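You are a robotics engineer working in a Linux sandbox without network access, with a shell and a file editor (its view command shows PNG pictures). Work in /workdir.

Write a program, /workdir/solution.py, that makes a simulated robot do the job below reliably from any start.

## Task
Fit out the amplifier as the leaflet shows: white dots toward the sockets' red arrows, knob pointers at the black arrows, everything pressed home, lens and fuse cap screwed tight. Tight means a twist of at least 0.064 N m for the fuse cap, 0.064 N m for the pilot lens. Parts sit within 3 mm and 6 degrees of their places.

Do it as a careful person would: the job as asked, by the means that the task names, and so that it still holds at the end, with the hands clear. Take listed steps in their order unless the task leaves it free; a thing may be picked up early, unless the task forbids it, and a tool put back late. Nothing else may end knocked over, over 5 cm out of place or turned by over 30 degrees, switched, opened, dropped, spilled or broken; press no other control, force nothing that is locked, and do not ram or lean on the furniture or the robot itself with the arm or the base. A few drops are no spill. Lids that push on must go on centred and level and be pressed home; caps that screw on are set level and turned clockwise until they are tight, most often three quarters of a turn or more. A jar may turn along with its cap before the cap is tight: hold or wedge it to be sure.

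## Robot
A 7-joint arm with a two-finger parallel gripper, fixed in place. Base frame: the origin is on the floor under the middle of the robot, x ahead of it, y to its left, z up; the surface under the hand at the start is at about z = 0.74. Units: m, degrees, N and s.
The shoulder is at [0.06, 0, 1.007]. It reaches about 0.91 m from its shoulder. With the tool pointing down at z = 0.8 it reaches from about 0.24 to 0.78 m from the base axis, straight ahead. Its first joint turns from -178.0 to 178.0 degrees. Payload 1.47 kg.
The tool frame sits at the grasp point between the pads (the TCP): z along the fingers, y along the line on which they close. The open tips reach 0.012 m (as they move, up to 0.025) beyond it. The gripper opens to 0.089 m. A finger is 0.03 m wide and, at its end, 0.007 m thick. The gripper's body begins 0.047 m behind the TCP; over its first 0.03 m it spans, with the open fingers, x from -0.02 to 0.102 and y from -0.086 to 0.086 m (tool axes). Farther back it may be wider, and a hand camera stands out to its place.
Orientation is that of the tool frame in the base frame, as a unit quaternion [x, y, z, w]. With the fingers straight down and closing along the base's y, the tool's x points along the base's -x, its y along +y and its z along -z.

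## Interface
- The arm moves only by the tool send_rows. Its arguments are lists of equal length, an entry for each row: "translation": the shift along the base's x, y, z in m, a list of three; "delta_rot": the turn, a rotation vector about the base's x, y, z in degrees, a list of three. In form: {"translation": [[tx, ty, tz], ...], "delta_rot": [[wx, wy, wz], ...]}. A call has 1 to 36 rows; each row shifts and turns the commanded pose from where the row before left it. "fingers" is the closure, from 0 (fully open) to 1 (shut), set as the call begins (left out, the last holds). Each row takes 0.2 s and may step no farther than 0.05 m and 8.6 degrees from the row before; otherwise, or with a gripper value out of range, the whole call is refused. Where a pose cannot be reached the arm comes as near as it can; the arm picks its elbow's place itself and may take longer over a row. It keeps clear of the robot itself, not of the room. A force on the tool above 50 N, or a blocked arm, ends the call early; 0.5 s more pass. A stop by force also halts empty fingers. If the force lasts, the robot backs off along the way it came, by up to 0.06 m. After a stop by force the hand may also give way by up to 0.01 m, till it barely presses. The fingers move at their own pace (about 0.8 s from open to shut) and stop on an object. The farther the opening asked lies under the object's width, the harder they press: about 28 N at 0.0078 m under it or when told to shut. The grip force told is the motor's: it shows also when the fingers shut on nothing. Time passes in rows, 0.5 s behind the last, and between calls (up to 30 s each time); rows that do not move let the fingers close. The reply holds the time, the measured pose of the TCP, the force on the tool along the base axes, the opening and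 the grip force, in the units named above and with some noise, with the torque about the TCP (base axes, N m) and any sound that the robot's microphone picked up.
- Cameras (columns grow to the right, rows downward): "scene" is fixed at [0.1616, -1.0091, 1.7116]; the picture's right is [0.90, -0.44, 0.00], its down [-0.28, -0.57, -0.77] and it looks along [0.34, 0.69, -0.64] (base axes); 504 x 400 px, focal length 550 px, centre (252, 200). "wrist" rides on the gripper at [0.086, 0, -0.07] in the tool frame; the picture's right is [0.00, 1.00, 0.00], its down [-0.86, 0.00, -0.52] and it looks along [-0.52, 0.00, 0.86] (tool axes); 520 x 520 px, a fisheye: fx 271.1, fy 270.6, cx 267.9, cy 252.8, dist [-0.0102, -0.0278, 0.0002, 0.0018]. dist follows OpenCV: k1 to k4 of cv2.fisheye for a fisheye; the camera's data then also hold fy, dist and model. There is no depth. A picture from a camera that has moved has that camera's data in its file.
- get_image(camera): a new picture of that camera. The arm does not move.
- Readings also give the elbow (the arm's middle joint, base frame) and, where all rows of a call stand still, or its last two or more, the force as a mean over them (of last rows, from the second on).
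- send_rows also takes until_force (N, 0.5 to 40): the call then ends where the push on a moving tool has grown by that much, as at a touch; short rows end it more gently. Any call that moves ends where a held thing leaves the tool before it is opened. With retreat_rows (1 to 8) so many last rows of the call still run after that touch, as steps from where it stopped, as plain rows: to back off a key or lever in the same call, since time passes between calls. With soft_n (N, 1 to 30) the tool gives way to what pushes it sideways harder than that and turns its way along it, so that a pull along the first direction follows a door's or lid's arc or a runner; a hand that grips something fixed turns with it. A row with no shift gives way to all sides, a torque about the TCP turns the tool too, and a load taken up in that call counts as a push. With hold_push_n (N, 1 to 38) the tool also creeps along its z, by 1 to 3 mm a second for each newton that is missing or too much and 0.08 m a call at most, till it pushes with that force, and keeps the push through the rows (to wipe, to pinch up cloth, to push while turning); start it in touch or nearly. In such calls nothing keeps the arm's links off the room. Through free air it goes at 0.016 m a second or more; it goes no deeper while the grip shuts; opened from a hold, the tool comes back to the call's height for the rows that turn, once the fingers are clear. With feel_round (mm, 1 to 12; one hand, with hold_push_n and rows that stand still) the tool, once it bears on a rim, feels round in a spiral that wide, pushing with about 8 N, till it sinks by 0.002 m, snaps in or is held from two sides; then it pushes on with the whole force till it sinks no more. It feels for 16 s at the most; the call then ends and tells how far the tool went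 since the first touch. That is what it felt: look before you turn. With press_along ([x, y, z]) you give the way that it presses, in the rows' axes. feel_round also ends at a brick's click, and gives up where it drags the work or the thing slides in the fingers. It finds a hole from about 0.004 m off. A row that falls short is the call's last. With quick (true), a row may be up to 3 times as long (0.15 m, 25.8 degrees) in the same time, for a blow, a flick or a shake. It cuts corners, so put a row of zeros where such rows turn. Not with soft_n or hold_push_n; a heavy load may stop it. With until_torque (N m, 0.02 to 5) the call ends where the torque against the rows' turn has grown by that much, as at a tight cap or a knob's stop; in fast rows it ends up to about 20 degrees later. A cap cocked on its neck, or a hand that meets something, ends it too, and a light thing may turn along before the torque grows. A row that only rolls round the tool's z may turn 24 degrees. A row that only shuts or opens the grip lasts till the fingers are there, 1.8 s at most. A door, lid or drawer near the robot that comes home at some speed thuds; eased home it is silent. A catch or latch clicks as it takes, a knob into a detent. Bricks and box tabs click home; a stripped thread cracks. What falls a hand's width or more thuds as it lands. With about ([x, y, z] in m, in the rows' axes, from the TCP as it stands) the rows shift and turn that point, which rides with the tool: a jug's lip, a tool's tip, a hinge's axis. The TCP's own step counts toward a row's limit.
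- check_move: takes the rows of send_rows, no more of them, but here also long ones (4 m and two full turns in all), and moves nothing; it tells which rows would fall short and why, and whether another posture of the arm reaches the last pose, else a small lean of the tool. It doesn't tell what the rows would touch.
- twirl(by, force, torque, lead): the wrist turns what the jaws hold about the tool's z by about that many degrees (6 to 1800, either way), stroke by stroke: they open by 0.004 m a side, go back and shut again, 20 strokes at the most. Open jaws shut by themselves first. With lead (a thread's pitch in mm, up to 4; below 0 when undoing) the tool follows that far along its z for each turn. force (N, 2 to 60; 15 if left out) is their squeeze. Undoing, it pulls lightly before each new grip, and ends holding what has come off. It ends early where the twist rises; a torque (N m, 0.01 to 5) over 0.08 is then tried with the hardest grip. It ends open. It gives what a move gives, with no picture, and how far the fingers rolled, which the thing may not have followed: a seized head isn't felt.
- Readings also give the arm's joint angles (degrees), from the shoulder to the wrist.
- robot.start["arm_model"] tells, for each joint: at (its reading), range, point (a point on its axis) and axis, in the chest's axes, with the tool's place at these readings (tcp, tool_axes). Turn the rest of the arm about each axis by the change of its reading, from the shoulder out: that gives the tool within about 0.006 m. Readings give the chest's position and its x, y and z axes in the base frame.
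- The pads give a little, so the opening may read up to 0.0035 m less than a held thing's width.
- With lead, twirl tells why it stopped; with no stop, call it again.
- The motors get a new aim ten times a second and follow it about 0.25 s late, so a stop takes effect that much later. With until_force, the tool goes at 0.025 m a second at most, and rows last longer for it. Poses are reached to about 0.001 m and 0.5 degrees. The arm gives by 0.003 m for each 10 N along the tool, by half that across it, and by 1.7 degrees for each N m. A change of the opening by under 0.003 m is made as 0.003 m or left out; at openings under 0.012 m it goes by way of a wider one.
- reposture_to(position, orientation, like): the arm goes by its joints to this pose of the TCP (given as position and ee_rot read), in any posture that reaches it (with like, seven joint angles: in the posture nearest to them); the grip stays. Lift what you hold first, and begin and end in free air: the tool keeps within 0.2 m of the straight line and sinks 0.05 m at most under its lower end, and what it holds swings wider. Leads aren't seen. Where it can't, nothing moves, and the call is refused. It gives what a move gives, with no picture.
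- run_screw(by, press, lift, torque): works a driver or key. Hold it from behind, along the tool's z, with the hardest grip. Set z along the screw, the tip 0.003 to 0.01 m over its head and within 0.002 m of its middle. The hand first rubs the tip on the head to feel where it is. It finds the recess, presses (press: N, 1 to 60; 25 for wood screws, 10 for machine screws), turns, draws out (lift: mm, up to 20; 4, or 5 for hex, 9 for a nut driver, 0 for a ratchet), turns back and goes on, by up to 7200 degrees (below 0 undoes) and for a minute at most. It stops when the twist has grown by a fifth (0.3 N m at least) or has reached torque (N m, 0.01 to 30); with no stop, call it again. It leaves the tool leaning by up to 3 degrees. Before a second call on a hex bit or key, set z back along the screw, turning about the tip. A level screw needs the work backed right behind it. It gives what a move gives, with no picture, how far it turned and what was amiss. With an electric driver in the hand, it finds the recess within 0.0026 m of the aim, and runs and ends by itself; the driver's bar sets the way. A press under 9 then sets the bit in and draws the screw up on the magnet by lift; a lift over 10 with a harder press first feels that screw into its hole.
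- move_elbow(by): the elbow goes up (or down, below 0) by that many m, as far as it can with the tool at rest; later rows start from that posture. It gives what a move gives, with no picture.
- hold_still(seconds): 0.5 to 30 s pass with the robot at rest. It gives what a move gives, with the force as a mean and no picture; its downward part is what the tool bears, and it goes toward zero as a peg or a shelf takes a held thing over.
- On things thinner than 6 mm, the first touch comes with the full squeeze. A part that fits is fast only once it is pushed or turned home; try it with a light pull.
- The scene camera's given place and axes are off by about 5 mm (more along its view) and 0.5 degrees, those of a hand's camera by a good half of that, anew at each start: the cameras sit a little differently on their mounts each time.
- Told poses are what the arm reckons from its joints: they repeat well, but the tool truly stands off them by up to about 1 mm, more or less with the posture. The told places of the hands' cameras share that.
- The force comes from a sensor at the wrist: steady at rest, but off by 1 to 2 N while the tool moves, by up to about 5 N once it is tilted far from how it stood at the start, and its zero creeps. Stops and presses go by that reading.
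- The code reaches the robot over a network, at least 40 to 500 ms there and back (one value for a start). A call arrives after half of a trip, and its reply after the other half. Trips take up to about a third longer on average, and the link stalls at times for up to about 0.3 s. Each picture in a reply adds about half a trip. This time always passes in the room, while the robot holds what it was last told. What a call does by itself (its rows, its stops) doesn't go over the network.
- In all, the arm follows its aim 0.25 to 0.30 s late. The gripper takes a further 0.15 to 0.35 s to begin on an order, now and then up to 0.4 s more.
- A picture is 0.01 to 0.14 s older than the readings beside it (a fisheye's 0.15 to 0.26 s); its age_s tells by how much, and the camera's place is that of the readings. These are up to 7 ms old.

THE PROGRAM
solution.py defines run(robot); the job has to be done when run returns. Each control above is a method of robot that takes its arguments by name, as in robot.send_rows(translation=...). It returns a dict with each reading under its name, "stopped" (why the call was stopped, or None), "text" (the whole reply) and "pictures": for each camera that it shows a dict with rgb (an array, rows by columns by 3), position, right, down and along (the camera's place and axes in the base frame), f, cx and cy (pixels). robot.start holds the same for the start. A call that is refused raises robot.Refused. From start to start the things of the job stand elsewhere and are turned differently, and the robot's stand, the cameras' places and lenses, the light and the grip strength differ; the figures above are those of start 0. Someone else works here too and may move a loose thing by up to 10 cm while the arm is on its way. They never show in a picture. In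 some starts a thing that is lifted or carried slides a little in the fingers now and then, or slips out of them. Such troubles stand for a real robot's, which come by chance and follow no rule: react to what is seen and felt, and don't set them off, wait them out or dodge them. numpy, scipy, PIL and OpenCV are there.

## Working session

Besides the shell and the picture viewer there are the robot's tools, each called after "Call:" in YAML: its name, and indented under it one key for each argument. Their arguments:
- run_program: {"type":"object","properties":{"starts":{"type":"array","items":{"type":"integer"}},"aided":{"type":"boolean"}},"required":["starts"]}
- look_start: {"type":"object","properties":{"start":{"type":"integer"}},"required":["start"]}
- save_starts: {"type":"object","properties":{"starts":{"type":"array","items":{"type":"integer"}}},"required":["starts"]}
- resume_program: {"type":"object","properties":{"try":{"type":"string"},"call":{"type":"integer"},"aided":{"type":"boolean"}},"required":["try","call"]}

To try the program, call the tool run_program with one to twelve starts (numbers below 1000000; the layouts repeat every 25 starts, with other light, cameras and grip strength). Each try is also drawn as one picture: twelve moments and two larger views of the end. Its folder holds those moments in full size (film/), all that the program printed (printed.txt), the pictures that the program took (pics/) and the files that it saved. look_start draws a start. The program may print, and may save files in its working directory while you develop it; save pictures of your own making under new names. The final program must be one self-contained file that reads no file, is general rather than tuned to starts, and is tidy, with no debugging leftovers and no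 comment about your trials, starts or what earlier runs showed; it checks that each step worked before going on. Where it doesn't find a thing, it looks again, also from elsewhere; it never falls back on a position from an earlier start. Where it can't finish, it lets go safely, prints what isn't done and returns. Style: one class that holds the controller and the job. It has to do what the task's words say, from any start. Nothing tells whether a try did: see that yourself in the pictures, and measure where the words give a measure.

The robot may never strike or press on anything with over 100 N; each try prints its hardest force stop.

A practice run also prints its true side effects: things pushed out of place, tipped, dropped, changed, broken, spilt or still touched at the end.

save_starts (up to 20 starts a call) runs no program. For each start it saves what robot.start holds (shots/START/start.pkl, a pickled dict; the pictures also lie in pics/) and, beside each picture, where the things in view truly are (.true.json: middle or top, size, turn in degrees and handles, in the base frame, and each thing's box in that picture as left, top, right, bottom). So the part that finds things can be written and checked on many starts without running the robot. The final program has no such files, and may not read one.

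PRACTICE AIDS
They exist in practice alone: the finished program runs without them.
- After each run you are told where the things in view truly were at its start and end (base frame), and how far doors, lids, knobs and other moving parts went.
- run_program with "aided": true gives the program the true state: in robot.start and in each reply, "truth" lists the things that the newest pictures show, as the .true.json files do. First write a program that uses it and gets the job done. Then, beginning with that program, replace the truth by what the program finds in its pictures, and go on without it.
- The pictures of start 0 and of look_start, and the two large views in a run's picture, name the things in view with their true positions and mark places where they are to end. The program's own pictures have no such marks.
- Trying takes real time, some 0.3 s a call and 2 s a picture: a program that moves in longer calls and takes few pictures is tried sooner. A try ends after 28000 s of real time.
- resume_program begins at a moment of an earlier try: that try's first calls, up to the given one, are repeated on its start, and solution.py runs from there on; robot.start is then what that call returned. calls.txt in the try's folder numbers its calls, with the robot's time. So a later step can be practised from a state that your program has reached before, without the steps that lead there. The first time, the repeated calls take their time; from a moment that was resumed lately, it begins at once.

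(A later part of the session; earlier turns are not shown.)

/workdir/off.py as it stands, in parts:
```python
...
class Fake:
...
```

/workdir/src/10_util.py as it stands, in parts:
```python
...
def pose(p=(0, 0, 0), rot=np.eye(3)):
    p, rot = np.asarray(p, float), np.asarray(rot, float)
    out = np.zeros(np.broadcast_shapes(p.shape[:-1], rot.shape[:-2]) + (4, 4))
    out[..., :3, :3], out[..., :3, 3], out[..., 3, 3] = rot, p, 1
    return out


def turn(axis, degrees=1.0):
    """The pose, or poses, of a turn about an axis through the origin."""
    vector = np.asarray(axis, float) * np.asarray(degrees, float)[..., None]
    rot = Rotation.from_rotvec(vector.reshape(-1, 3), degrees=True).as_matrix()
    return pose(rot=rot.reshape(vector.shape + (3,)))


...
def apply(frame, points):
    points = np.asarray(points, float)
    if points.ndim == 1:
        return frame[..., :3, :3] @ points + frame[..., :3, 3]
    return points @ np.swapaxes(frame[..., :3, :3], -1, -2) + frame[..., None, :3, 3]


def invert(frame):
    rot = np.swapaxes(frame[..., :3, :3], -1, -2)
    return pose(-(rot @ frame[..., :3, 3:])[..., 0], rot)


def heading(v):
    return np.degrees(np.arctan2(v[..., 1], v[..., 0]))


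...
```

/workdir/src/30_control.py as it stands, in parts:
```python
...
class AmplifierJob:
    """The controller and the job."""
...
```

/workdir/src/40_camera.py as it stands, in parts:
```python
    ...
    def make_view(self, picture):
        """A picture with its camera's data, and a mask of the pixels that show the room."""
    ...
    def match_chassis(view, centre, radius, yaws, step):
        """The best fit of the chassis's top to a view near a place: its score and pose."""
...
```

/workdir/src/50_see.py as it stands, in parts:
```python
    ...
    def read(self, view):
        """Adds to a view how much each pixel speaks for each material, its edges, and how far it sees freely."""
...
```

```bash
cd /workdir && cat src/40_camera.py src/50_see.py src/dev.py exp/survey.py
```

```text
    # ------------------------------------------------------------------------------ cameras

    @staticmethod
    def camera_pose(picture):
        axes = Rotation.from_matrix(np.transpose([picture["right"], picture["down"], picture["along"]]))
        return pose(1000 * np.array(picture["position"]), axes.as_matrix())

    def make_view(self, picture):
        """A picture with its camera's data, and a mask of the pixels that show the room."""
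        rgb = np.asarray(picture["rgb"], np.float32)
        told, on_hand = self.camera_pose(picture), picture.get("model") == "fisheye"
        view = SimpleNamespace(rgb=rgb, told=told, pose=told @ self.eye if on_hand else told, fx=picture["f"],
                               fy=picture.get("fy", picture["f"]), cx=picture["cx"], cy=picture["cy"],
                               dist=picture["dist"] if on_hand else None, tool=self.tool())
        mask = np.ones(rgb.shape[:2], np.uint8)
        if on_hand:
            dark = cv2.blur(rgb.max(2), (3, 3)) < 6
            labels = cv2.connectedComponents(dark.astype(np.uint8))[1]
            corners = np.isin(labels, labels[[0, 0, -1, -1], [0, -1, 0, -1]]) & dark
            mask[cv2.dilate(corners.astype(np.uint8), np.ones((9, 9))) > 0] = 0
            for side in (-1, 1):
                inner = np.vstack([grid((-16, 16), (0, 8), (0, -20)), grid((-16, 16), (0, 13), (-21, -40))]).T
                for corner in (inner[:, :3], inner[:, 3:], np.transpose(grid((-18, 18), (0, 45), (-40, -90)))):
                    edge = (corner + [0, self.width() / 2 - 1, fingertips(self.width()) + 1]) * [1, side, 1]
                    hull = cv2.convexHull(project(view, apply(view.tool, edge)).astype(np.int32))
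                    cv2.fillConvexPoly(mask, hull, 0)
            mask[int(project(view, apply(view.tool, (20, 0, -45)))[1]) - 4:] = 0
        view.mask = mask.astype(np.float32)
        return view

    def snap(self, camera="wrist"):
        self.rest()
        return self.make_view(self.robot.get_image(camera=camera)["pictures"][camera])

    def look(self, target, reach, solids, sight=-Z, apart_from=(), spin=None):
        """Takes a picture of the target from about that far, along about that line of sight."""
        azimuth, slant, extra, roll = grid(np.arange(0, 360, 30), (0, 15, 30, 45), (1, 1.25, 1.6), np.arange(0, 360, 30))
        keep = (slant > 0) | (azimuth == 0)
        azimuth, slant, extra, roll = azimuth[keep], slant[keep], extra[keep], roll[keep]
        lines = (along((0, 0, 0), sight) @ turn(Z, azimuth) @ turn(Y, slant))[:, :3, 2]
        eyes = target - (reach * extra)[:, None] * lines
        tools = along(eyes, lines, level(roll)) @ invert(along(self.mount[:3, 3], (-0.3, 0, 1)))
        joints, cost = self.postures(tools, solids)
        cost += slant / 12 + (extra - 1) * 5 + np.maximum(lean(-tools[:, :3, 2]) - 45, 0) / 15
        cost += np.where(clearance(tools, np.vstack([hand_balls(self.opening), self.load]), solids) < 15, np.inf, 0)
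        rays = np.linspace(eyes, target - 45 * lines, 14, axis=1)
        cost += 0.4 * np.maximum(15 - distance(rays, solids).min(1), 0)
        for view in apart_from:
            apart = np.degrees(np.arccos(np.clip(lines @ unit(target - view.pose[:3, 3]), -1, 1)))
            cost += np.maximum(32 - apart, 0) / 4
        if spin is not None:
            cost += np.abs(wrap(joints[:, 6] - spin)) / 20
        best = np.argmin(cost)
        if not np.isfinite(cost[best]):
            raise Trouble("no place for the camera")
        self.travel(joints[best], solids)
        return self.snap()

    # ------------------------------------------------------------------------------ finding the kit

    @staticmethod
    def match_chassis(view, centre, radius, yaws, step):
        """The best fit of the chassis's top to a view near a place: its score and pose."""
        x, y = plan_view(np.eye(4), 96, 160, step)[..., :2].transpose(2, 0, 1)
        model = np.tile(np.float32([75, 90, 110]), x.shape + (1,))
        model[(x > PANEL[0]) & (x < PANEL[1]) & (np.abs(y) < PANEL[3])] = 215, 200, 155
        model[(x > 37) & (x < 89) & (np.abs(np.abs(y) - 111) < 35)] = 40, 40, 42
        for sx, sy in SOCKETS:
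            model[np.hypot(x - sx, y - sy) < 17] = 190, 185, 172
        model, best = cv2.GaussianBlur(model, (0, 0), 1.0), (-1.0, None)
        for yaw in yaws:
            frame = pose((centre[0], centre[1], 0)) @ turn(Z, yaw)
            pixels = project(view, plan_view(frame @ pose((0, 0, PLATE + 5)), 96 + radius, 160 + radius, step))
            plan = cv2.GaussianBlur(sample(view.rgb, pixels), (0, 0), 0.8)
            seen = cv2.matchTemplate(sample(view.mask, pixels), np.ones(x.shape, np.float32), cv2.TM_CCORR) / x.size
            score = np.where(seen > 0.6, cv2.matchTemplate(plan, model, cv2.TM_CCOEFF_NORMED), 0)
            i, j = np.unravel_index(np.argmax(score), score.shape)
            if score[i, j] > best[0]:
                best = score[i, j], frame @ pose((i * step - radius, j * step - radius, 0))
        return best

    def chassis_edges(self, view, amp, reach):
        """Rim points of the gold panel and the empty sockets, their outward normals and where the view shows them."""
        x0, x1, y0, y1 = PANEL
        rim = [(x, y, PLATE - 0.3, side, 0, 0) for x, side in ((x0, -1), (x1, 1)) for y in np.linspace(y0 + 6, y1 - 6, 40)]
        rim += [(x, y, PLATE - 0.3, 0, side, 0) for y, side in ((y0, -1), (y1, 1)) for x in np.linspace(x0 + 5, x1 - 5, 12)]
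        rim += [(*((x, y, SOCKET_TOP) + 16.35 * out), *out) for x, y in SOCKETS for out in level(np.arange(-150.0, 151, 15))]
        rim = np.array(rim)
        points, eye = apply(amp, rim[:, :3]), view.pose[:3, 3]
        pixels = project(view, points)
        tangent = unit(project(view, points + np.cross(Z, rim[:, 3:]) @ amp[:3, :3].T) - pixels)
        normal = tangent[:, ::-1] * [-1, 1]
        offsets = np.arange(-reach - 1, reach + 1.01, 0.25)
        line = pixels[:, None] + offsets[:, None] * normal[:, None]
        profile = sum(sample(view.rgb[..., :2].sum(2), line + k * tangent[:, None]) for k in (-1, 0, 1)) / 6
        fall = cv2.GaussianBlur(profile[:, :-8] - profile[:, 8:], (9, 1), 2.0)
        peak = np.clip(fall.argmax(1), 1, fall.shape[1] - 2)
        a, b, c = (fall[np.arange(len(fall)), peak + k] for k in (-1, 0, 1))
        found = offsets[peak + 4] + 0.125 * (a - c) / np.minimum(a - 2 * b + c, -1e-6)
        blockers = placed(amp, CHASSIS[1:] + FITTINGS[6:]) + [
            solid for part in self.parts if part.at is not None for solid in placed(part.at, part.kind.solids)]
        rays = points[:, None] + np.arange(3, 150, 6)[:, None] * unit(eye - points)[:, None]
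        good = ((b > 12) & (b >= a) & (b >= c) & (sample(view.mask, line).min(1) > 0.99)
                & (distance(rays, blockers).min(1) > 2) & (lean(eye - points) < 60))
        return rim[good, :3], normal[good], (pixels + found[:, None] * normal)[good]

    def register(self, views, amp, calibrate=False):
        """Fits the chassis's pose, and if asked the hand camera's mount, to edges in the views."""
        def unpack(v):
            return amp @ pose(v[:3]) @ turn(Z, v[3]), pose(v[5:8]) @ turn(v[8:]) if calibrate else self.eye

        def misfit(v):
            frame, eye = unpack(v)
            out = []
            for view, (rim, normal, pixels) in zip(views, edges):
                view.pose = view.told @ eye
                out.append(((project(view, apply(frame, rim)) - pixels) * normal).sum(1) + v[4])
            return np.concatenate(out + [v * stiffness])

        stiffness = np.array([0.01, 0.01, 1 if calibrate else 3, 0.01, 1] + [0.3, 0.3, 0.3, 1, 1, 1] * calibrate)
        v = np.zeros(len(stiffness))
        for reach in (10, 6, 3, 2) if calibrate else (6, 3, 2):
            frame, eye = unpack(v)
            for view in views:
                view.pose = view.told @ eye
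            edges = [self.chassis_edges(view, frame, reach) for view in views]
            v = least_squares(misfit, v, loss="cauchy", f_scale=reach / 5).x
        errors = np.abs(misfit(v)[:-len(v)])
        if (errors < 1).sum() < max(30, 0.6 * len(errors)):
            raise Trouble("the chassis isn't seen well")
        self.fit_info = v, len(errors), np.median(errors), (errors < 1).mean()
        return unpack(v)

    def find_kit(self):
        """Finds the chassis in the room, then measures it and the hand camera's mount from close by."""
        views = [self.make_view(picture) for picture in self.robot.start["pictures"].values()]
        for attempt in range(4):
            score, frame = max((self.match_chassis(view, (450, 0), 600, np.arange(0, 360, 5), 6) for view in views),
                               key=lambda match: match[0])
            self.bench = self.amp = frame
            try:
                if score > 0.6:
                    return self.measure_kit()
            except Trouble:
                pass
            slab = [box(-1500, 1500, -1500, 1500, 600, 1010)]
            views = [self.look(500 * level(50.0 * (attempt - 1)) + TABLE * Z, 420, slab), self.snap("scene")]
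        raise Trouble("the amplifier wasn't found")

    def measure_kit(self):
        solids = self.solids() + placed(self.bench, [box(-500, 500, -600, 600, 600, 865)])
        views = [self.look(apply(self.amp, (0, 0, PLATE)), 260, solids)]
        score, frame = self.match_chassis(views[0], self.amp[:2, 3], 48, heading(self.amp[:, 0]) + np.arange(-6, 7), 2)
        if score < 0.7:
            raise Trouble("the chassis isn't where it seemed to be")
        self.bench = self.amp = frame
        for y, sight, spin in ((60, (0.4, 0, -1), 140), (-60, (0.4, 0, -1), -140), (-60, (0, 0.4, -1), -70), (60, (0, -0.4, -1), 70)):
            views.append(self.look(apply(frame, (-20, y, PLATE)), 190, solids, frame[:3, :3] @ sight, spin=spin))
        self.amp, self.eye = self.register(views, frame, calibrate=True)
        self.bench = self.amp
        return views

    # ------------------------------------------------------------------------------ finding parts

    def read(self, view):
        """Adds to a view how much each pixel speaks for each material, its edges, and how far it sees freely."""
        if hasattr(view, "votes"):
            return view
        groups = [(placed(self.bench, [box(*TABLE_TOP, 700, TABLE)]), ["table"]), (placed(self.bench, GROUND[1:]), ["board"]),
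                  (placed(self.bench, HOLDERS), ["white", "board"]), (placed(self.bench, [LABEL]), ["white", "cream", "grey"]),
                  (placed(self.amp, CHASSIS[:1]), ["plate", "gold", "black"]), (placed(self.amp, CHASSIS[1:]), ["black", "grey"]),
                  (placed(self.amp, FITTINGS), ["white", "black", "gold"]), (placed(self.bench, SURROUNDINGS), [])]
        view.rays = pixel_rays(view, 2)
        depth, which = cast(view.pose[:3, 3], view.rays, [solid for solids, _ in groups for solid in solids])
        size = view.rgb.shape[1::-1]
        group = np.repeat([*range(len(groups)), len(groups) - 1], [len(solids) for solids, _ in groups] + [1])[which]
        group = cv2.resize(group.astype(np.uint8), size, interpolation=cv2.INTER_NEAREST)
        view.depth = cv2.resize(depth, size, interpolation=cv2.INTER_NEAREST) * view.mask
        view.free = view.depth.copy()

        smooth = cv2.GaussianBlur(view.rgb, (0, 0), 0.6)
        plain = [(group == index) & (view.depth > 0) & (view.depth < 500 + 1500 * (view.dist is None)) for index in (0, 1)]
        for pixels, tint in zip(plain[::-1], ((0.61, 0.51, 0.43), 1)):
            if pixels.sum() > 4000:
                tints = smooth[pixels][::5]
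                brightness = tints.sum(1)
                low, high = np.percentile(brightness, (45, 80))
                self.white = tints[(brightness >= low) & (brightness <= high)].mean(0) / tint
        logs = np.log(smooth / np.float32(self.white) / 1.04 + 0.04)
        view.colour = colour = cv2.transform(logs, np.float32([[1 / 3, 1 / 3, 1 / 3], [1, -1, 0], [0, -1, 1]]))
        likely = {}
        for name, modes in COLOURS.items():
            modes = np.float32(modes)
            if name == "board" and plain[1].sum() > 4000:
                modes[:, 1:3] += np.clip(np.median(colour[plain[1]][::5, 1:], 0) - modes[0, 1:3], -0.04, 0.04)
            squares = [cv2.transform(((colour - mode[:3]) / mode[3:]) ** 2, np.ones((1, 3), np.float32)) for mode in modes]
            likely[name] = sum(np.exp(-0.5 * square) / (2 * mode[3:].prod()) for square, mode in zip(squares, modes))
        behind = np.zeros(group.shape, np.float32)
        for index, (_, names) in enumerate(groups[:-1]):
            near = cv2.dilate((group == index).astype(np.uint8), np.ones((5, 5)))
            behind = np.maximum(behind, near * np.max([likely[name] for name in names], 0))
        likely["any"] = 10.0
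        votes = np.array([likely[name] / (likely[name] + behind + 5 * (name != "any")) - 0.3 for name in MATERIALS])
        votes[:3] += (group == len(groups) - 1) * -np.minimum(votes[:3], 0)
        votes[3:] *= group != len(groups) - 1
        view.votes = np.float32(votes)

        contrast = colour * np.float32([1, 2.5, 2.5])
        dx, dy = (cv2.Sobel(contrast, cv2.CV_32F, *order, scale=0.125) for order in ((1, 0), (0, 1)))
        view.slopes = np.dstack([(dx * dx).sum(2), 2 * (dx * dy).sum(2), (dy * dy).sum(2)])
        return view

    def hide(self, views, parts):
        """Keeps the pixels that show these parts from counting for another."""
        solids = [solid for part in parts if part.at is not None for solid in placed(part.at, part.kind.solids)]
        for view in views:
            covered = cast(view.pose[:3, 3], self.read(view).rays, solids)[1] >= 0
            view.free = view.depth * cv2.resize(np.uint8(~covered), view.depth.shape[::-1], interpolation=cv2.INTER_NEAREST)

    @staticmethod
    def evidence(kind, poses, view):
        """How much a view speaks for each pose of a part, and how much it could at best."""
        eye = view.pose[:3, 3]
        middle = apply(poses, kind.height / 2 * Z)
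        if kind.round:
            poses = along(poses[:, :3, 3], poses[:, :3, 2], eye - middle)
        sight = unit(np.einsum("nij,ni->nj", poses[:, :3, :3], eye - middle))

        def locate(points):
            world = apply(poses, points).astype(np.float32)
            pixels = project(view, world)
            return pixels, sample(view.free, pixels) > np.linalg.norm(world - eye, axis=-1) - 8

        spots, edges = kind.spots, kind.edges
        pixels, seen = locate(spots[:, :3])
        weight = spots[:, 6] * np.where(spots[:, 3:6].any(1), np.maximum(sight @ spots[:, 3:6].T, 0), 1)
        if kind is GUARD:
            ray = apply(invert(poses), eye)[:, None] - spots[:, :3]
            cross = spots[:, :2] + ray[..., :2] * ((100 - spots[:, 2]) / np.maximum(ray[..., 2], 1e-3))[..., None]
            weight *= (spots[:, 2] > 99) | (np.abs(cross) > (68, 22)).any(-1)
        pixels[..., 1] += spots[:, 7] * view.votes.shape[1]
        score = (seen * weight * sample(view.votes.reshape(-1, view.votes.shape[2]), pixels)).sum(1)
        shown = (seen * weight).sum(1) / weight.sum(1)

        pixels, seen = locate(edges[:, :3])
        tangent = project(view, apply(poses, edges[:, :3] + edges[:, 3:6])) - pixels
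        facing = np.clip(5 * np.maximum(sight @ edges[:, 6:9].T, sight @ edges[:, 9:12].T), 0, 1)
        length = EDGE * facing * edges[:, 12] * np.sqrt(np.maximum(1 - (sight @ edges[:, 3:6].T) ** 2, 0))
        tx, ty = np.moveaxis(unit(tangent), -1, 0)
        slopes = sample(view.slopes, pixels)
        across = np.sqrt(np.maximum(slopes[..., 0] * ty * ty - slopes[..., 1] * tx * ty + slopes[..., 2] * tx * tx, 0))
        score += (seen * length * (across / (across + 0.08) - 0.25)).sum(1)
        return score, (0.7 * weight.sum(1) + 0.5 * length.sum(1)) * (0.25 + 0.75 * shown)

    def rate(self, kind, poses, views, support):
        """The evidence for poses of a part, less a forfeit where it would float or sink into its support."""
        score, possible = np.sum([self.evidence(kind, poses, view) for view in views], 0)
        score /= possible
        if support:
            resting = along(poses[:, :3, 3], poses[:, :3, 2], -Z) if kind.round else poses
            gaps = distance(apply(resting, kind.skin), support, 5.0)
            upper = kind.skin[:, 2] > kind.height / 2
            low, high = gaps[:, ~upper].min(1), gaps[:, upper].min(1)
            forfeit = 6 * np.maximum(-gaps.min(1) - 0.7, 0) + 2 * np.abs(np.minimum(low, high)) + 0.5 * np.abs(np.maximum(low, high))
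            score -= forfeit / 250
        return score

    def refine(self, kind, at, views, support, spread, rounds=12):
        """Improves a pose by random search; the spread is that of shifts along and turns about its own axes."""
        rng, half = np.random.default_rng(0), pose(kind.height / 2 * Z)
        mean, root, best = np.zeros(6), np.diag(np.asarray(spread, float)), (-np.inf, at)
        for _ in range(rounds):
            noise = rng.standard_normal((24, 6))
            steps = mean + np.vstack([noise, -noise, np.zeros(6)]) @ root.T
            poses = at @ half @ pose(steps[:, :3]) @ turn(steps[:, 3:]) @ invert(half)
            scores = self.rate(kind, poses, views, support)
            order = np.argsort(-scores)[:10]
            if scores[order[0]] > best[0]:
                best = scores[order[0]], poses[order[0]]
            offsets = steps[order] - mean
            values, vectors = np.linalg.eigh(0.3 * root @ root.T + 0.06 * offsets.T @ offsets)
            mean, root = steps[order].mean(0), vectors * np.sqrt(np.maximum(values, 0))
        return best

    def support(self):
        return placed(self.bench, GROUND + HOLDERS) + placed(self.amp, CHASSIS)

    def ground(self, points):
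        """The height of the table, the board or the chassis under points."""
        kit, amp = apply(invert(self.bench), points), apply(invert(self.amp), points)
        on_board = (np.abs(kit[..., 0] - 40) < 150) & (np.abs(kit[..., 1]) < 350)
        on_amp = (np.abs(amp[..., 0]) < 95) & (np.abs(amp[..., 1]) < 160)
        return self.bench[2, 3] + np.select([on_amp, on_board], [PLATE, BOARD], TABLE)

    def guesses(self, kind, spot):
        """Rough poses of a part whose key colour shows at a spot."""
        floor = np.array([spot[0], spot[1], self.ground(spot)])
        if kind is GUARD:
            yaw, x, z = grid(np.arange(0, 360, 10), (-24, -12, 0, 12, 24), (66, 78, 90))
            return pose(floor + 25 * Z) @ turn(Z, yaw) @ turn(X, 90) @ pose(np.stack([-x, 0 * x, -z], -1))
        coloured = kind.spots[:, 7] == MATERIALS.index(kind.key)
        key = np.average(kind.spots[coloured, 2], weights=kind.spots[coloured, 6])
        if kind.height > 40:
            yaw, tilt, slide = grid(np.arange(0, 360, 12), (90,), (-16, -8, 0, 8, 16) if kind.key in ("blue", "metal") else (0,))
        else:
            yaw, tilt, slide = grid(np.arange(0, 360, 20), (30, 90, 135, 165), (kind.height / 2 - key,))
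        lying = pose(floor + kind.radius * Z) @ turn(Z, yaw) @ turn(Y, tilt) @ pose(-(key + slide)[:, None] * Z)
        x, y = grid((-6, 0, 6), (-6, 0, 6))
        return np.concatenate([lying, pose(floor + np.stack([x, y, 0 * x], -1))])

    def spots(self, kind, views, centre, reach):
        """Places within reach of the centre where the views show a part's key colour."""
        step = 3
        points = plan_view(pose(centre) @ pose(rot=self.bench[:3, :3]), reach[0], reach[1], step)
        points[..., 2] = self.ground(points) + min(1.3 * kind.radius, 28)
        total, weights, found = 0, 0.05, []
        for view in views:
            pixels, away = project(view, points), view.pose[:3, 3] - points
            span = np.linalg.norm(away, axis=-1)
            weight = (sample(view.free, pixels) > span - 8) * (away[..., 2] / span) ** 6 * (300 / span) ** 2
            votes = view.votes[[MATERIALS.index(kind.key), -1]]
            total, weights = total + weight[..., None] * sample(np.dstack(votes), pixels), weights + weight
        for strength in cv2.split(cv2.GaussianBlur(total / weights[..., None], (0, 0), min(kind.radius, 40) / 2.2 / step)):
            peaks = (strength == cv2.dilate(strength, np.ones((7, 7)))) & (strength > -0.2) & (weights > 0.1)
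            found.append(points[peaks][np.argsort(-strength[peaks])])
        return np.vstack([found[0][:6 + 3 * kind.count], found[1][:8 * (kind.height < 40)]])

    def detect(self, kind, views, centre, reach, start=()):
        """The best pose for a part of this kind within reach of the centre, and how well the views bear it out."""
        support, rough = self.support(), []
        posts = [self.bench @ pose((75, POSTS[0][1], BOARD))] if kind is GUARD else []
        for poses in [self.guesses(kind, spot) for spot in self.spots(kind, views, centre, reach)] + [at[None] for at in posts + [*start]]:
            near = self.nearest(views, apply(poses[0], kind.height / 2 * Z))
            scores = self.rate(kind, poses, near, None)
            for _ in range(3):
                index = scores.argmax()
                rough.append((scores[index], poses[index], near))
                scores[poses[:, :3, 2] @ poses[index, :3, 2] > 0.75] = -9
        rough.sort(key=lambda guess: -guess[0])
        best = 0.0, None, None
        for _, at, near in [guess for guess in rough if guess[0] > -1][:12]:
            spread = [3, 3, 6 if kind.height > 40 else 3] + [8, 8, 8 * (not kind.round)]
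            score, at = self.refine(kind, at, near, support, spread, 8)
            if score > best[0]:
                best = score, at, near
        _, at, near = best
        if at is None:
            return None, 0.0
        for size in (2.0, 1.0):
            score, at = self.refine(kind, at, near, support, size * np.array([1, 1, 1, 3, 3, 3 * (not kind.round)]), 14)
        return at, score

    @staticmethod
    def nearest(views, point):
        """The views that show a point best."""
        def merit(view):
            away = view.pose[:3, 3] - point
            span = np.linalg.norm(away)
            ring = point + 20 * level(np.arange(0.0, 360, 60)) + 10 * Z
            return (sample(view.depth, project(view, ring)) > span - 45).mean() * away[2] / span ** 2
        ranked = sorted(views, key=merit, reverse=True)
        return [view for view in ranked[:3] if merit(view) >= 0.25 * merit(ranked[0])]


import pickle, time, os, traceback
np.set_printoptions(precision=1, suppress=True, linewidth=200)
cv2.setNumThreads(1)
def log(*a):
    with open('log.txt', 'a') as f: print(*a, file=f)
SKIP = ('clock', 'position', 'ee_rot', 'force', 'moment', 'grip_width', 'finger_force', 'joint angles', 'elbow', 'chest position', 'chest axes', "joints allow a turn about the tool's z of")
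class Proxy:
    def __init__(s, robot):
        s.r = robot; s.start = robot.start; s.Refused = robot.Refused; s.n = 0; s.pics = 0; s.truth = robot.start.get('truth'); s.last = robot.start; s.job = None
        pickle.dump(dict(robot.start), open('start.pkl', 'wb'))
    def __getattr__(s, name):
        f = getattr(s.r, name)
        def call(**k):
            try: o = f(**k)
            except s.Refused as e:
                log('   REFUSED', name, str(e)[:200]); raise
            s.n += 1
            if o.get('truth'): s.truth = o['truth']
            if name == 'get_image':
                with open('views.pkl', 'ab') as g: pickle.dump((s.n, dict(o), {a: b for a, b in s.last.items() if a != 'pictures'}), g)
                log('   #%d pic%d %s' % (s.n, s.pics, k['camera'])); s.pics += 1
                return o
            if 'position' in o: s.last = o
            extra = [x[:140] for x in o['text'].split('\n') if x.split(':')[0] not in SKIP and not x.startswith('mean force')]
            if name != 'hold_still' and 'position' in o:
                p = 1000 * np.array(o['position'])
                if s.job is not None and s.job.amp is not None: p = apply(invert(s.job.amp), p)
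                opts = {a: (round(b, 3) if isinstance(b, float) else b) for a, b in k.items() if a not in ('translation', 'delta_rot', 'position', 'orientation', 'like')}
                if name == 'reposture_to':
                    log('   #%d t%.0f swing K%s q%s dq%.0f' % (s.n, o['clock'], p.round(), np.round(o['joint angles']).astype(int), np.abs(np.array(o['joint angles']) - k['like']).max()), extra or '')
                else:
                    log('   #%d t%.0f %s K%s F%s w%.1f/%.0f' % (s.n, o['clock'], name[:5], p, np.array(o['force']), 1000 * o['grip_width'], o['finger_force']), opts or '', extra or '')
            return o
        return call

def run(robot):
    r = Proxy(robot); j = AmplifierJob(r); r.job = j
    t = time.process_time()
    try:
        j.find_kit()
        log('KIT', j.amp[:3, 3], heading(j.amp[:, 0]), j.fit_info, time.process_time() - t)
        pickle.dump((j.amp, j.eye), open('cal.pkl', 'wb'))
        solids = j.solids() + placed(j.bench, [box(-500, 500, -600, 600, 600, 855)])
        things = {(th['name'], tuple(np.round(np.array(th['centre']) / 0.002))): th for th in robot.start['truth']}
        for x, y in ((-110, 0), (-110, 290), (160, 290), (170, 0), (150, -280), (-110, -280)):
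            j.look(apply(j.bench, (x, y, BOARD)), 310, solids)
            for th in r.truth: things[(th['name'], tuple(np.round(np.array(th['centre']) / 0.002)))] = th
        log('SURVEYED', time.process_time() - t)
        todo = [th for th in things.values() if 'size' in th and max(th['size']) < 0.15 and any(k in th['name'] for k in ('valve', 'capacitor', 'lens', 'knob', 'fuse'))]
        todo.sort(key=lambda th: th['centre'][1])
        pickle.dump(todo, open('todo.pkl', 'wb'))
        for th in todo:
            if 'cartridge' in th['name']: continue
            log('PART', th['name'], th['centre'])
            p = 1000 * np.array(th['centre'])
            v = j.look(p, 190, solids)
            if max(th['size']) > 0.05 or 'lens' in th['name']: j.look(p, 190, solids, apart_from=[v])
    except Exception:
        log(traceback.format_exc()); print(traceback.format_exc()[-300:])
    log('CPU', time.process_time() - t)
```

```bash
cd /workdir && cat off.py t_det.py
```

```text
import glob,sys,pickle,json,time,os
exec(''.join(open(f).read() for f in sorted(glob.glob('/workdir/src/[0-8]*.py'))))
np.set_printoptions(precision=1,suppress=True,linewidth=200)
cv2.setNumThreads(1)
class Fake:
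    class Refused(Exception): pass
    def __init__(s,start): s.start=start
def load_views(run):
    out=[]
    with open(run+'/views.pkl','rb') as f:
        while True:
            try: out.append(pickle.load(f))
            except EOFError: return out
def tile(ims,k):
    h=max(i.shape[0] for i in ims);w=max(i.shape[1] for i in ims)
    ims=[np.pad(i,((0,h-i.shape[0]),(0,w-i.shape[1]),(0,0))) for i in ims]
    while len(ims)%k: ims=ims+[np.zeros_like(ims[0])]
    return np.vstack([np.hstack(ims[i:i+k]) for i in range(0,len(ims),k)])
def label(im,t,y=14):
    im=np.ascontiguousarray(np.clip(im,0,255).astype(np.uint8));cv2.putText(im,str(t),(3,y),0,0.45,(255,255,0),1);return im
def save(im,name='a'): cv2.imwrite('/workdir/tmp/%s.png'%name,np.clip(im,0,255).astype(np.uint8)[:,:,::-1])
def restore(run):
    j=AmplifierJob(Fake(pickle.load(open(run+'/start.pkl','rb'))))
    if os.path.exists(run+'/cal.pkl'):
        j.amp,j.eye=pickle.load(open(run+'/cal.pkl','rb'));j.bench=j.amp
    return j
def view_of(j,rec):
    j.reading=rec[2];v=j.make_view(list(rec[1]['pictures'].values())[0]);v.truth=rec[1].get('truth');v.n=rec[0];return v
RUNS=sorted(glob.glob('/workdir/runs/012_start*'),key=lambda r:int(r.split('start')[1]))
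def close_views(run):
    """[(truth, [views])] of a survey run"""
    j=restore(run);L=load_views(run);todo=pickle.load(open(run+'/todo.pkl','rb'));k=11;out=[]
    for t in todo:
        if 'cartridge' in t['name']: continue
        n=2 if max(t['size'])>0.05 or 'lens' in t['name'] else 1
        out.append((t,[view_of(j,x) for x in L[k:k+n]]));k+=n
    return j,out
def billboard(v,c,size,n=300,up=None,ticks=0):
    d=unit(v.pose[:3,3]-c);f=along(c,d,v.pose[:3,1] if up is None else -np.asarray(up,float))
    P=plan_view(f,size/2,size/2,size/(n-1));px=project(v,P).astype(np.float32)
    im=label(cv2.remap(v.rgb,px[...,0],px[...,1],cv2.INTER_CUBIC),'')
    if ticks:
        for a in np.arange(-20,21)*ticks:
            for b in np.arange(-20,21)*ticks:
                cv2.circle(im,(int(round((n-1)*(.5+a/size))),int(round((n-1)*(.5+b/size)))),1,(255,0,0) if a==0 or b==0 else (0,255,0),-1)
    return im
from off import *
NAMES={'plug-in capacitor':CAPACITOR,'rectifier valve':RECTIFIER,'preamp valve':PREAMP,'power valve':POWER,'valve shield':SHIELD,'valve guard':GUARD,'fuse cap':CAP,'pilot lens':LENS,'pointer knob':KNOB}
def centre(k,at): return apply(at,k.height/2*Z)
def told(j,t):
    a=round(heading(j.amp[:,0])/45)*45
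    o=np.array([491,-378,0]) if a==-45 else np.round(j.amp[:3,3]*[1,1,0]/5)*5
    return apply(j.amp@invert(pose(o)@turn(Z,a)),1000*np.array(t['centre']))
def draw(v,k,at,size=None,n=200):
    c=centre(k,at);size=size or (1.5*k.height+20 if k.round else 190)
    im=billboard(v,c,size,n);f=along(c,unit(v.pose[:3,3]-c),v.pose[:3,1])
    a=along(at[:3,3],at[:3,2],v.pose[:3,3]-c) if k.round else at
    P=apply(a,k.edges[:,:3] if k.round else k.spots[:-60,:3]);e=apply(invert(f),v.pose[:3,3]);L=apply(invert(f),P);L=e+(L-e)*(e[2]/(e[2]-L[:,2]))[:,None]
    for p in L: cv2.circle(im,(int(round((n-1)*(.5+p[1]/size))),int(round((n-1)*(.5+p[0]/size)))),0,(0,255,0),-1)
    p=apply(invert(f),at[:3,3]);cv2.circle(im,(int((n-1)*(.5+p[1]/size)),int((n-1)*(.5+p[0]/size))),2,(255,0,255),-1)
    return im
if __name__=='__main__':
    ims=[];out={};E={}
    for s in ('0,1,2,3,4,7,9,10,13,14,15,18' if sys.argv[1]=='a' else sys.argv[1]).split(','):
        j,C=close_views(f'runs/012_start{s}')
        for i,(t,V) in enumerate(C):
            k=NAMES[t['name']];c=told(j,t)
            if len(sys.argv)>2 and k.name[:3] not in sys.argv[2]: continue
            t0=time.time();[j.read(v) for v in V];t1=time.time()
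            at,q=j.detect(k,V,c,(45,45) if k.height>40 else (15,15))
            if at is None: print(s,k.name,'none');continue
            e=centre(k,at)-c;tl=lean(at[:3,2]);tl=180-tl if k is KNOB and tl>90 else tl;out[(s,i)]=at;E.setdefault(k.name,[]).append([*np.abs(e[:2]),e[2],e@at[:3,2],abs(tl-t['tilt']),q])
            bad=np.linalg.norm(e)>4 or abs(tl-t['tilt'])>6 or q<.35
            if bad: print(s,k.name,e,'tilt %.0f/%d q%.2f'%(tl,t['tilt'],q),'%.1f %.1f'%(t1-t0,time.time()-t1))
            if bad or len(sys.argv)>2: ims.append(label(draw(V[0],k,at,n=180),'%s %.1f t%.0f/%d q%.2f'%(s,np.linalg.norm(e),tl,t['tilt'],q)))
    save(tile(ims[:70],10));pickle.dump(out,open('tmp/fits_%s.pkl'%sys.argv[1][0],'wb'))
    np.set_printoptions(precision=2)
    for n,e in E.items(): print(n,np.median(e,0),'minq %.2f'%np.min(e,0)[-1])
```

View /workdir/start0/pics/000_wrist.png

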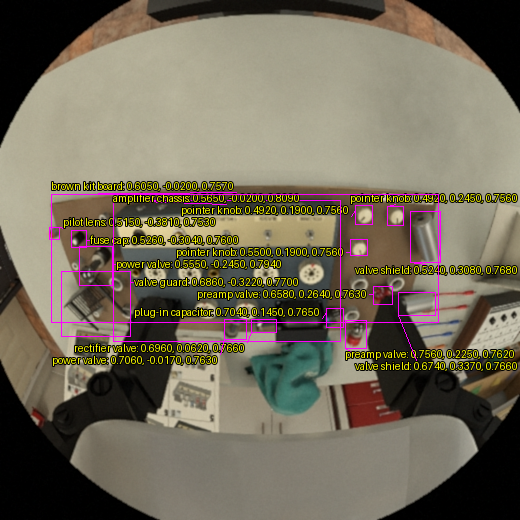

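View /workdir/start0/pics/000_scene.png

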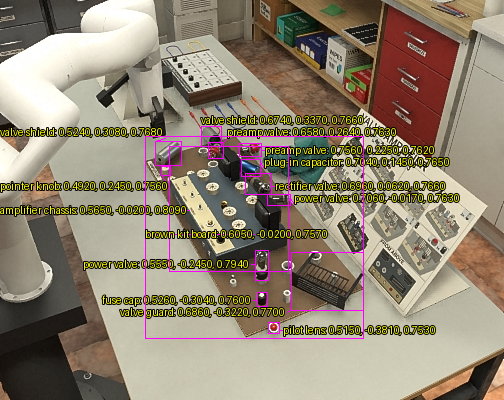

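```bash
cd /workdir && ls shots/0 shots/0/pics && python3 - <<'E'
import json,glob,numpy as np
t=json.load(open(glob.glob('shots/0/pics/*scene*.true.json')[0]));print(type(t), (t if isinstance(t,list) else list(t.values())[0])[:1] if not isinstance(t,dict) else list(t.keys()))
E
cat t_true.py | head -40; cat ll.sh
```

```text
shots/0:
pics
start.pkl

shots/0/pics:
000_scene.json
000_scene.png
000_scene.true.json
000_wrist.json
000_wrist.png
000_wrist.true.json
<class 'dict'> ['time_s', 'things']
from t_det import *
out={};A={}
for r in RUNS:
    s=r.split('start')[1];j,C=close_views(r);S=[j.read(view_of(j,x)) for x in load_views(r)[5:11]]
    for i,(t,V) in enumerate(C):
        k=NAMES[t['name']];c=told(j,t);[j.read(v) for v in V];near=j.nearest(V+S,c)
        if k.round:
            yaw=np.arange(0,360,1.);P=pose(c)@turn(Z,yaw)@turn(Y,t['tilt'])@pose(-k.height/2*Z)
        elif t['tilt']<5: P=(j.bench@pose((75,-305,748)))[None]
        else:
            yaw,roll=grid(np.arange(0,360,1.5),np.arange(-27,28,3));P=pose(c)@turn(Z,yaw)@turn(X,t['tilt'])@turn(Z,roll)@pose(-k.height/2*Z)
        at=P[np.argmax(np.concatenate([j.rate(k,p,near,None) for p in np.array_split(P,max(1,len(P)//300))]))];out[(s,i)]=at
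        for v in V:
            n=v.rgb/j.white*180;m=centre(k,at);d=unit(v.pose[:3,3]-m)
            if k.round and abs(d@at[:3,2])<(.2 if k.height>40 else .6):
                f=along(m,at[:3,2],d);sz=55 if k.height>40 else 22
                P=plan_view(f@turn(Y,90),sz,sz*.5,sz/275)
                A.setdefault(k.name,[]).append(sample(np.float32(n),project(v,P)))
            if not k.round and t['tilt']==90 and d[2]>.9:
                f=at@pose((0,0,50.5))
                for y in (0,21*np.sign(at[2,1])):
                    A.setdefault('g%d'%abs(y),[]).append(sample(np.float32(n),project(v,plan_view(f@pose((0,y,0))@turn(X,90)@turn(Z,-90),55,75,.2))))
pickle.dump(out,open('tmp/truefits.pkl','wb'))
ims=[]
for n,a in A.items():
    im=label(np.median(a,0)*1.3,'%s %d'%(n,len(a)));k=[x for x in KINDS if x.name==n];H=k[0].height if k else 101;res=.08 if H<40 else .2
    for z in range(0,H+1,10 if H>40 else 5):
        y=int(round(275-(z-H/2)/res));cv2.putText(im,str(z),(0,y+4),0,.4,(0,255,0))
        for x in range(-70,71,5): cv2.circle(im,(int(round(im.shape[1]//2+x/res)),y),1,(0,255,0) if x else (255,0,0),-1)
    ims.append(im)
save(np.vstack([np.pad(r,((0,0),(0,1700-r.shape[1]),(0,0))) for r in (np.hstack([i for i in ims if i.shape[1]<300][:6]),np.hstack([i for i in ims if i.shape[1]>300]))]))
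grep -v -E "^(clock|position|ee_rot|force|moment|grip_width|finger_force|joint|elbow|chest)" $1/log.txt | sed -e 's/ q \[.*got \[[^]]*\]//' -e "s/'mean force: \[[^]]*\]',\? \?//" -e 's/the force on the tool changed by as much as was asked; the commanded pose now[^"]*/F/' -e 's/ t [0-9.]* p / /' | cut -c1-${2:-260}
```

```bash
cd /workdir && cat > t_lay.py <<'E'
from off import *
AB={'plug-in capacitor':'C','rectifier valve':'R','preamp valve':'a','power valve':'P','valve shield':'S','valve guard':'G','fuse cap':'c','pilot lens':'L','pointer knob':'k'}
for s in range(25):
    T={}
    for f in glob.glob(f'shots/{s}/pics/*.true.json'):
        for t in json.load(open(f))['things']: T[(t['name'],tuple(t['centre']))]=t
    ch=[t for t in T.values() if 'chassis' in t['name']][0]
    yaw={14:180,15:-45}.get(s,0);K=pose(1000*np.array(ch['centre'])*[1,1,0])@turn(Z,yaw)
    sh=apply(invert(K),[60,0,0])
    o=[]
    for t in sorted(T.values(),key=lambda t:AB.get(t['name'],'z')):
        if t['name'] in AB:
            p=apply(invert(K),1000*np.array(t['centre']));n=AB[t['name']]
            if n in 'kcL' and t.get('tilt',0)<3: continue
            if t.get('tilt',0)<3: o.append(n+'^');continue
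            o.append('%s(%d,%d,%d/%d)'%(n,*p[:2],p[2]-740,t.get('tilt',0)))
    print(s,'J1',sh[:2].round().astype(int),' '.join(o))
E
python3 t_lay.py
```

```text
0 J1 [-505   20] C(139,165,25/90) G(121,-302,30/90) L(-50,-361,13/27) P(141,3,23/91) P^ R(131,82,26/86) S(-41,328,28/90) S(109,357,26/101) a(191,245,22/90) a(93,284,23/93)Traceback (most recent call last):
  File "/workdir/t_lay.py", line 7, in <module>
    ch=[t for t in T.values() if 'chassis' in t['name']][0]
       ~~~~~~~~~~~~~~~~~~~~~~~~~~~~~~~~~~~~~~~~~~~~~~~~~^^^
IndexError: list index out of range
```

```bash
cd /workdir && python3 - <<'E'
import re
s=open('t_lay.py').read()
s=s.replace("    ch=[t for t in T.values() if 'chassis' in t['name']][0]\n    yaw={14:180,15:-45}.get(s,0);K=pose(1000*np.array(ch['centre'])*[1,1,0])@turn(Z,yaw)\n",
"    j=AmplifierJob(Fake(pickle.load(open(f'shots/{s}/start.pkl','rb'))));V=[j.make_view(p) for p in j.robot.start['pictures'].values()]\n    K=max((j.match_chassis(v,(450,0),600,np.arange(0,360,15),6) for v in V),key=lambda m:m[0])[1]\n    ch=[t for t in T.values() if 'chassis' in t['name']]\n    if ch: K[:2,3]=1000*np.array(ch[0]['centre'][:2])\n")
s=s.replace("print(s,'J1'","print(s,round(heading(K[:,0])),'J1'")
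open('t_lay.py','w').write(s)
E
python3 t_lay.py
```

```text
0 0 J1 [-505   20] C(139,165,25/90) G(121,-302,30/90) L(-50,-361,13/27) P(141,3,23/91) P^ R(131,82,26/86) S(-41,328,28/90) S(109,357,26/101) a(191,245,22/90) a(93,284,23/93)
1 0 J1 [-510  210] C(225,205,16/90) G^ P(163,-184,23/91) P(-201,-334,15/91) R(156,6,26/86) S(-50,352,26/80) S(81,352,26/80) a(153,130,23/93) a(-49,247,23/93) k(-125,212,13/26)
2 0 J1 [-564    6] C(26,250,25/90) G^ L(-48,-397,10/139) P(130,-120,23/91) P(-31,-266,23/91) R(148,-181,26/86) S(-59,294,28/90) S(146,271,28/90) a(67,181,23/93) a(25,323,23/93) k(-127,286,13/32)
3 0 J1 [-555  170] C(155,148,25/90) G^ L(-111,-353,14/32) P(152,63,23/91) P(-79,-177,23/91) R(171,-114,26/86) S(-115,478,20/90) S(183,315,27/90) a(80,198,23/93) a(88,313,23/93)
4 0 J1 [-505  220] C(246,336,17/90) G^ L(-73,-402,10/90) P(15,-275,23/91) P(-121,-255,21/100) R(162,-50,26/86) S(-2,321,28/90) S(132,339,27/90) a(142,171,23/93) a(-95,336,23/94)
5 0 J1 [-505   20] C(20,278,25/90) G(45,-310,30/90) P(124,-129,23/91) P(-36,-208,23/91) R(141,-194,26/86) S(134,346,27/90) S(-145,505,20/90) a(85,261,23/92) a(122,294,23/93)
6 0 J1 [-505   20] C(178,217,24/90) G^ P(77,-193,23/91) P(-110,-263,22/90) R(150,1,26/86) S(-16,278,28/90) S(170,285,27/90) a(164,161,23/93) a(147,380,15/93)
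7 0 J1 [-505  -30] C(171,161,25/90) G^ P(172,-29,23/91) P(-108,-353,22/102) R(155,-195,26/86) S(-70,323,27/90) S(153,285,28/90) a^ a(-171,338,15/93)
8 0 J1 [-505   20] C(175,251,25/90) G^ P(90,-223,23/91) P(-123,-295,21/101) R(146,-129,26/86) S(-34,330,28/90) S(152,368,19/90) a(160,185,23/93) a(36,329,23/93)
9 0 J1 [-505   20] C(142,258,25/90) G^ L(-42,-380,9/166) P(171,20,23/91) P^ R(138,-173,26/86) S(-70,311,28/90) S(-5,292,28/90) a(58,271,23/93) a(73,340,23/93)
10 0 J1 [-522  108] C(132,177,25/90) G^ L(-69,-373,13/27) P(163,-117,23/93) P(-249,-237,15/91) R(149,-228,26/86) S(-19,323,27/90) S(168,289,27/90) a^ a^
11 0 J1 [-510   12] C^ G(111,-256,43/82) P(64,-187,23/91) P(-33,-200,23/91) R(157,-87,26/86) S(-11,259,28/90) S(124,340,27/90) a(137,130,23/93) a(98,276,23/93)
12 0 J1 [-505   20] C^ G(135,-321,30/90) P^ P(-10,-185,23/91) R(153,-50,26/86) S(49,372,25/82) S(118,326,27/90) a(138,162,23/93) a^ k(-118,228,13/30)
13 0 J1 [-555  -30] C(219,240,17/91) G(92,-310,30/90) P(177,-73,23/91) P(-44,-314,23/91) R(99,-229,26/86) S(141,291,28/90) S(152,380,20/90) a(26,266,23/94) a(-102,233,23/93)
14 180 J1 [575  20] C(32,245,25/90) G(109,-277,49/87) P(203,-93,16/92) P^ R(118,-51,26/86) S(-41,332,27/90) S(201,349,26/100) a(238,271,15/92) a(128,374,15/93)
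15 -45 J1 [-572  -37] C(135,193,24/90) G^ P(177,-58,23/93) P^ R(171,39,26/86) S(161,366,19/90) S(-16,328,27/90) a^ a(-130,383,15/93)
16 0 J1 [-505  -80] C(142,183,24/90) G^ P(126,-60,23/91) P(99,-428,15/91) R(102,-232,25/87) S(92,363,25/81) S(140,280,27/90) a(34,203,23/93) a(-17,350,23/114)
17 0 J1 [-505   20] C(154,166,25/90) G(57,-293,30/90) P(181,-61,23/91) P(-80,-478,15/91) R(55,-182,25/87) S(199,320,26/80) S(-32,260,28/90) a(105,229,23/93) a(71,332,23/93)
18 0 J1 [-505  -80] C(173,143,25/90) G(53,-249,37/87) P(174,-89,23/91) P(-29,-284,23/91) R(151,-3,26/86) S(-97,272,28/90) S(130,375,19/90) a(215,313,18/82) a(18,291,23/92)
19 0 J1 [-555  120] C(113,169,24/90) G(-35,-289,30/90) P(188,-219,22/90) P(-197,-393,15/91) R(155,-73,26/86) S(-21,335,27/90) S(106,292,27/90) a(31,214,23/93) a(-3,263,23/93)
20 0 J1 [-505   70] C(79,180,25/90) G(98,-283,30/90) L(-110,-356,13/30) P(140,-115,23/91) P^ R(145,-186,26/86) S(187,357,26/101) S(106,370,19/90) a(269,238,15/93) a(78,267,23/93)
21 0 J1 [-555  170] C(102,196,24/90) G^ P(127,-168,23/91) P(-225,-187,15/91) R(141,-9,26/86) S(-78,333,27/90) S(121,318,27/90) a(35,197,23/93) a(287,303,15/92)
22 0 J1 [-504  126] C(174,284,24/91) G^ P(169,99,23/91) P(-117,-223,21/101) R(166,-104,26/86) S(180,351,27/90) S(63,509,19/90) a(129,168,23/93) a(-139,220,15/91)
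23 0 J1 [-510  126] C(138,172,25/90) G(97,-306,30/90) P(163,-57,23/91) P(-33,-244,23/91) R(147,-189,26/86) S(-21,349,27/90) S(-96,371,25/81) a(87,270,23/93) a(168,298,23/93) k(-125,276,13/27)
24 0 J1 [-505 -180] C(155,149,25/90) G(158,-190,30/90) P(136,-39,23/91) P(-217,-240,15/91) R(89,-241,26/86) S(30,328,28/90) S(131,331,27/90) a(47,256,23/93) a(-126,305,19/79)
```

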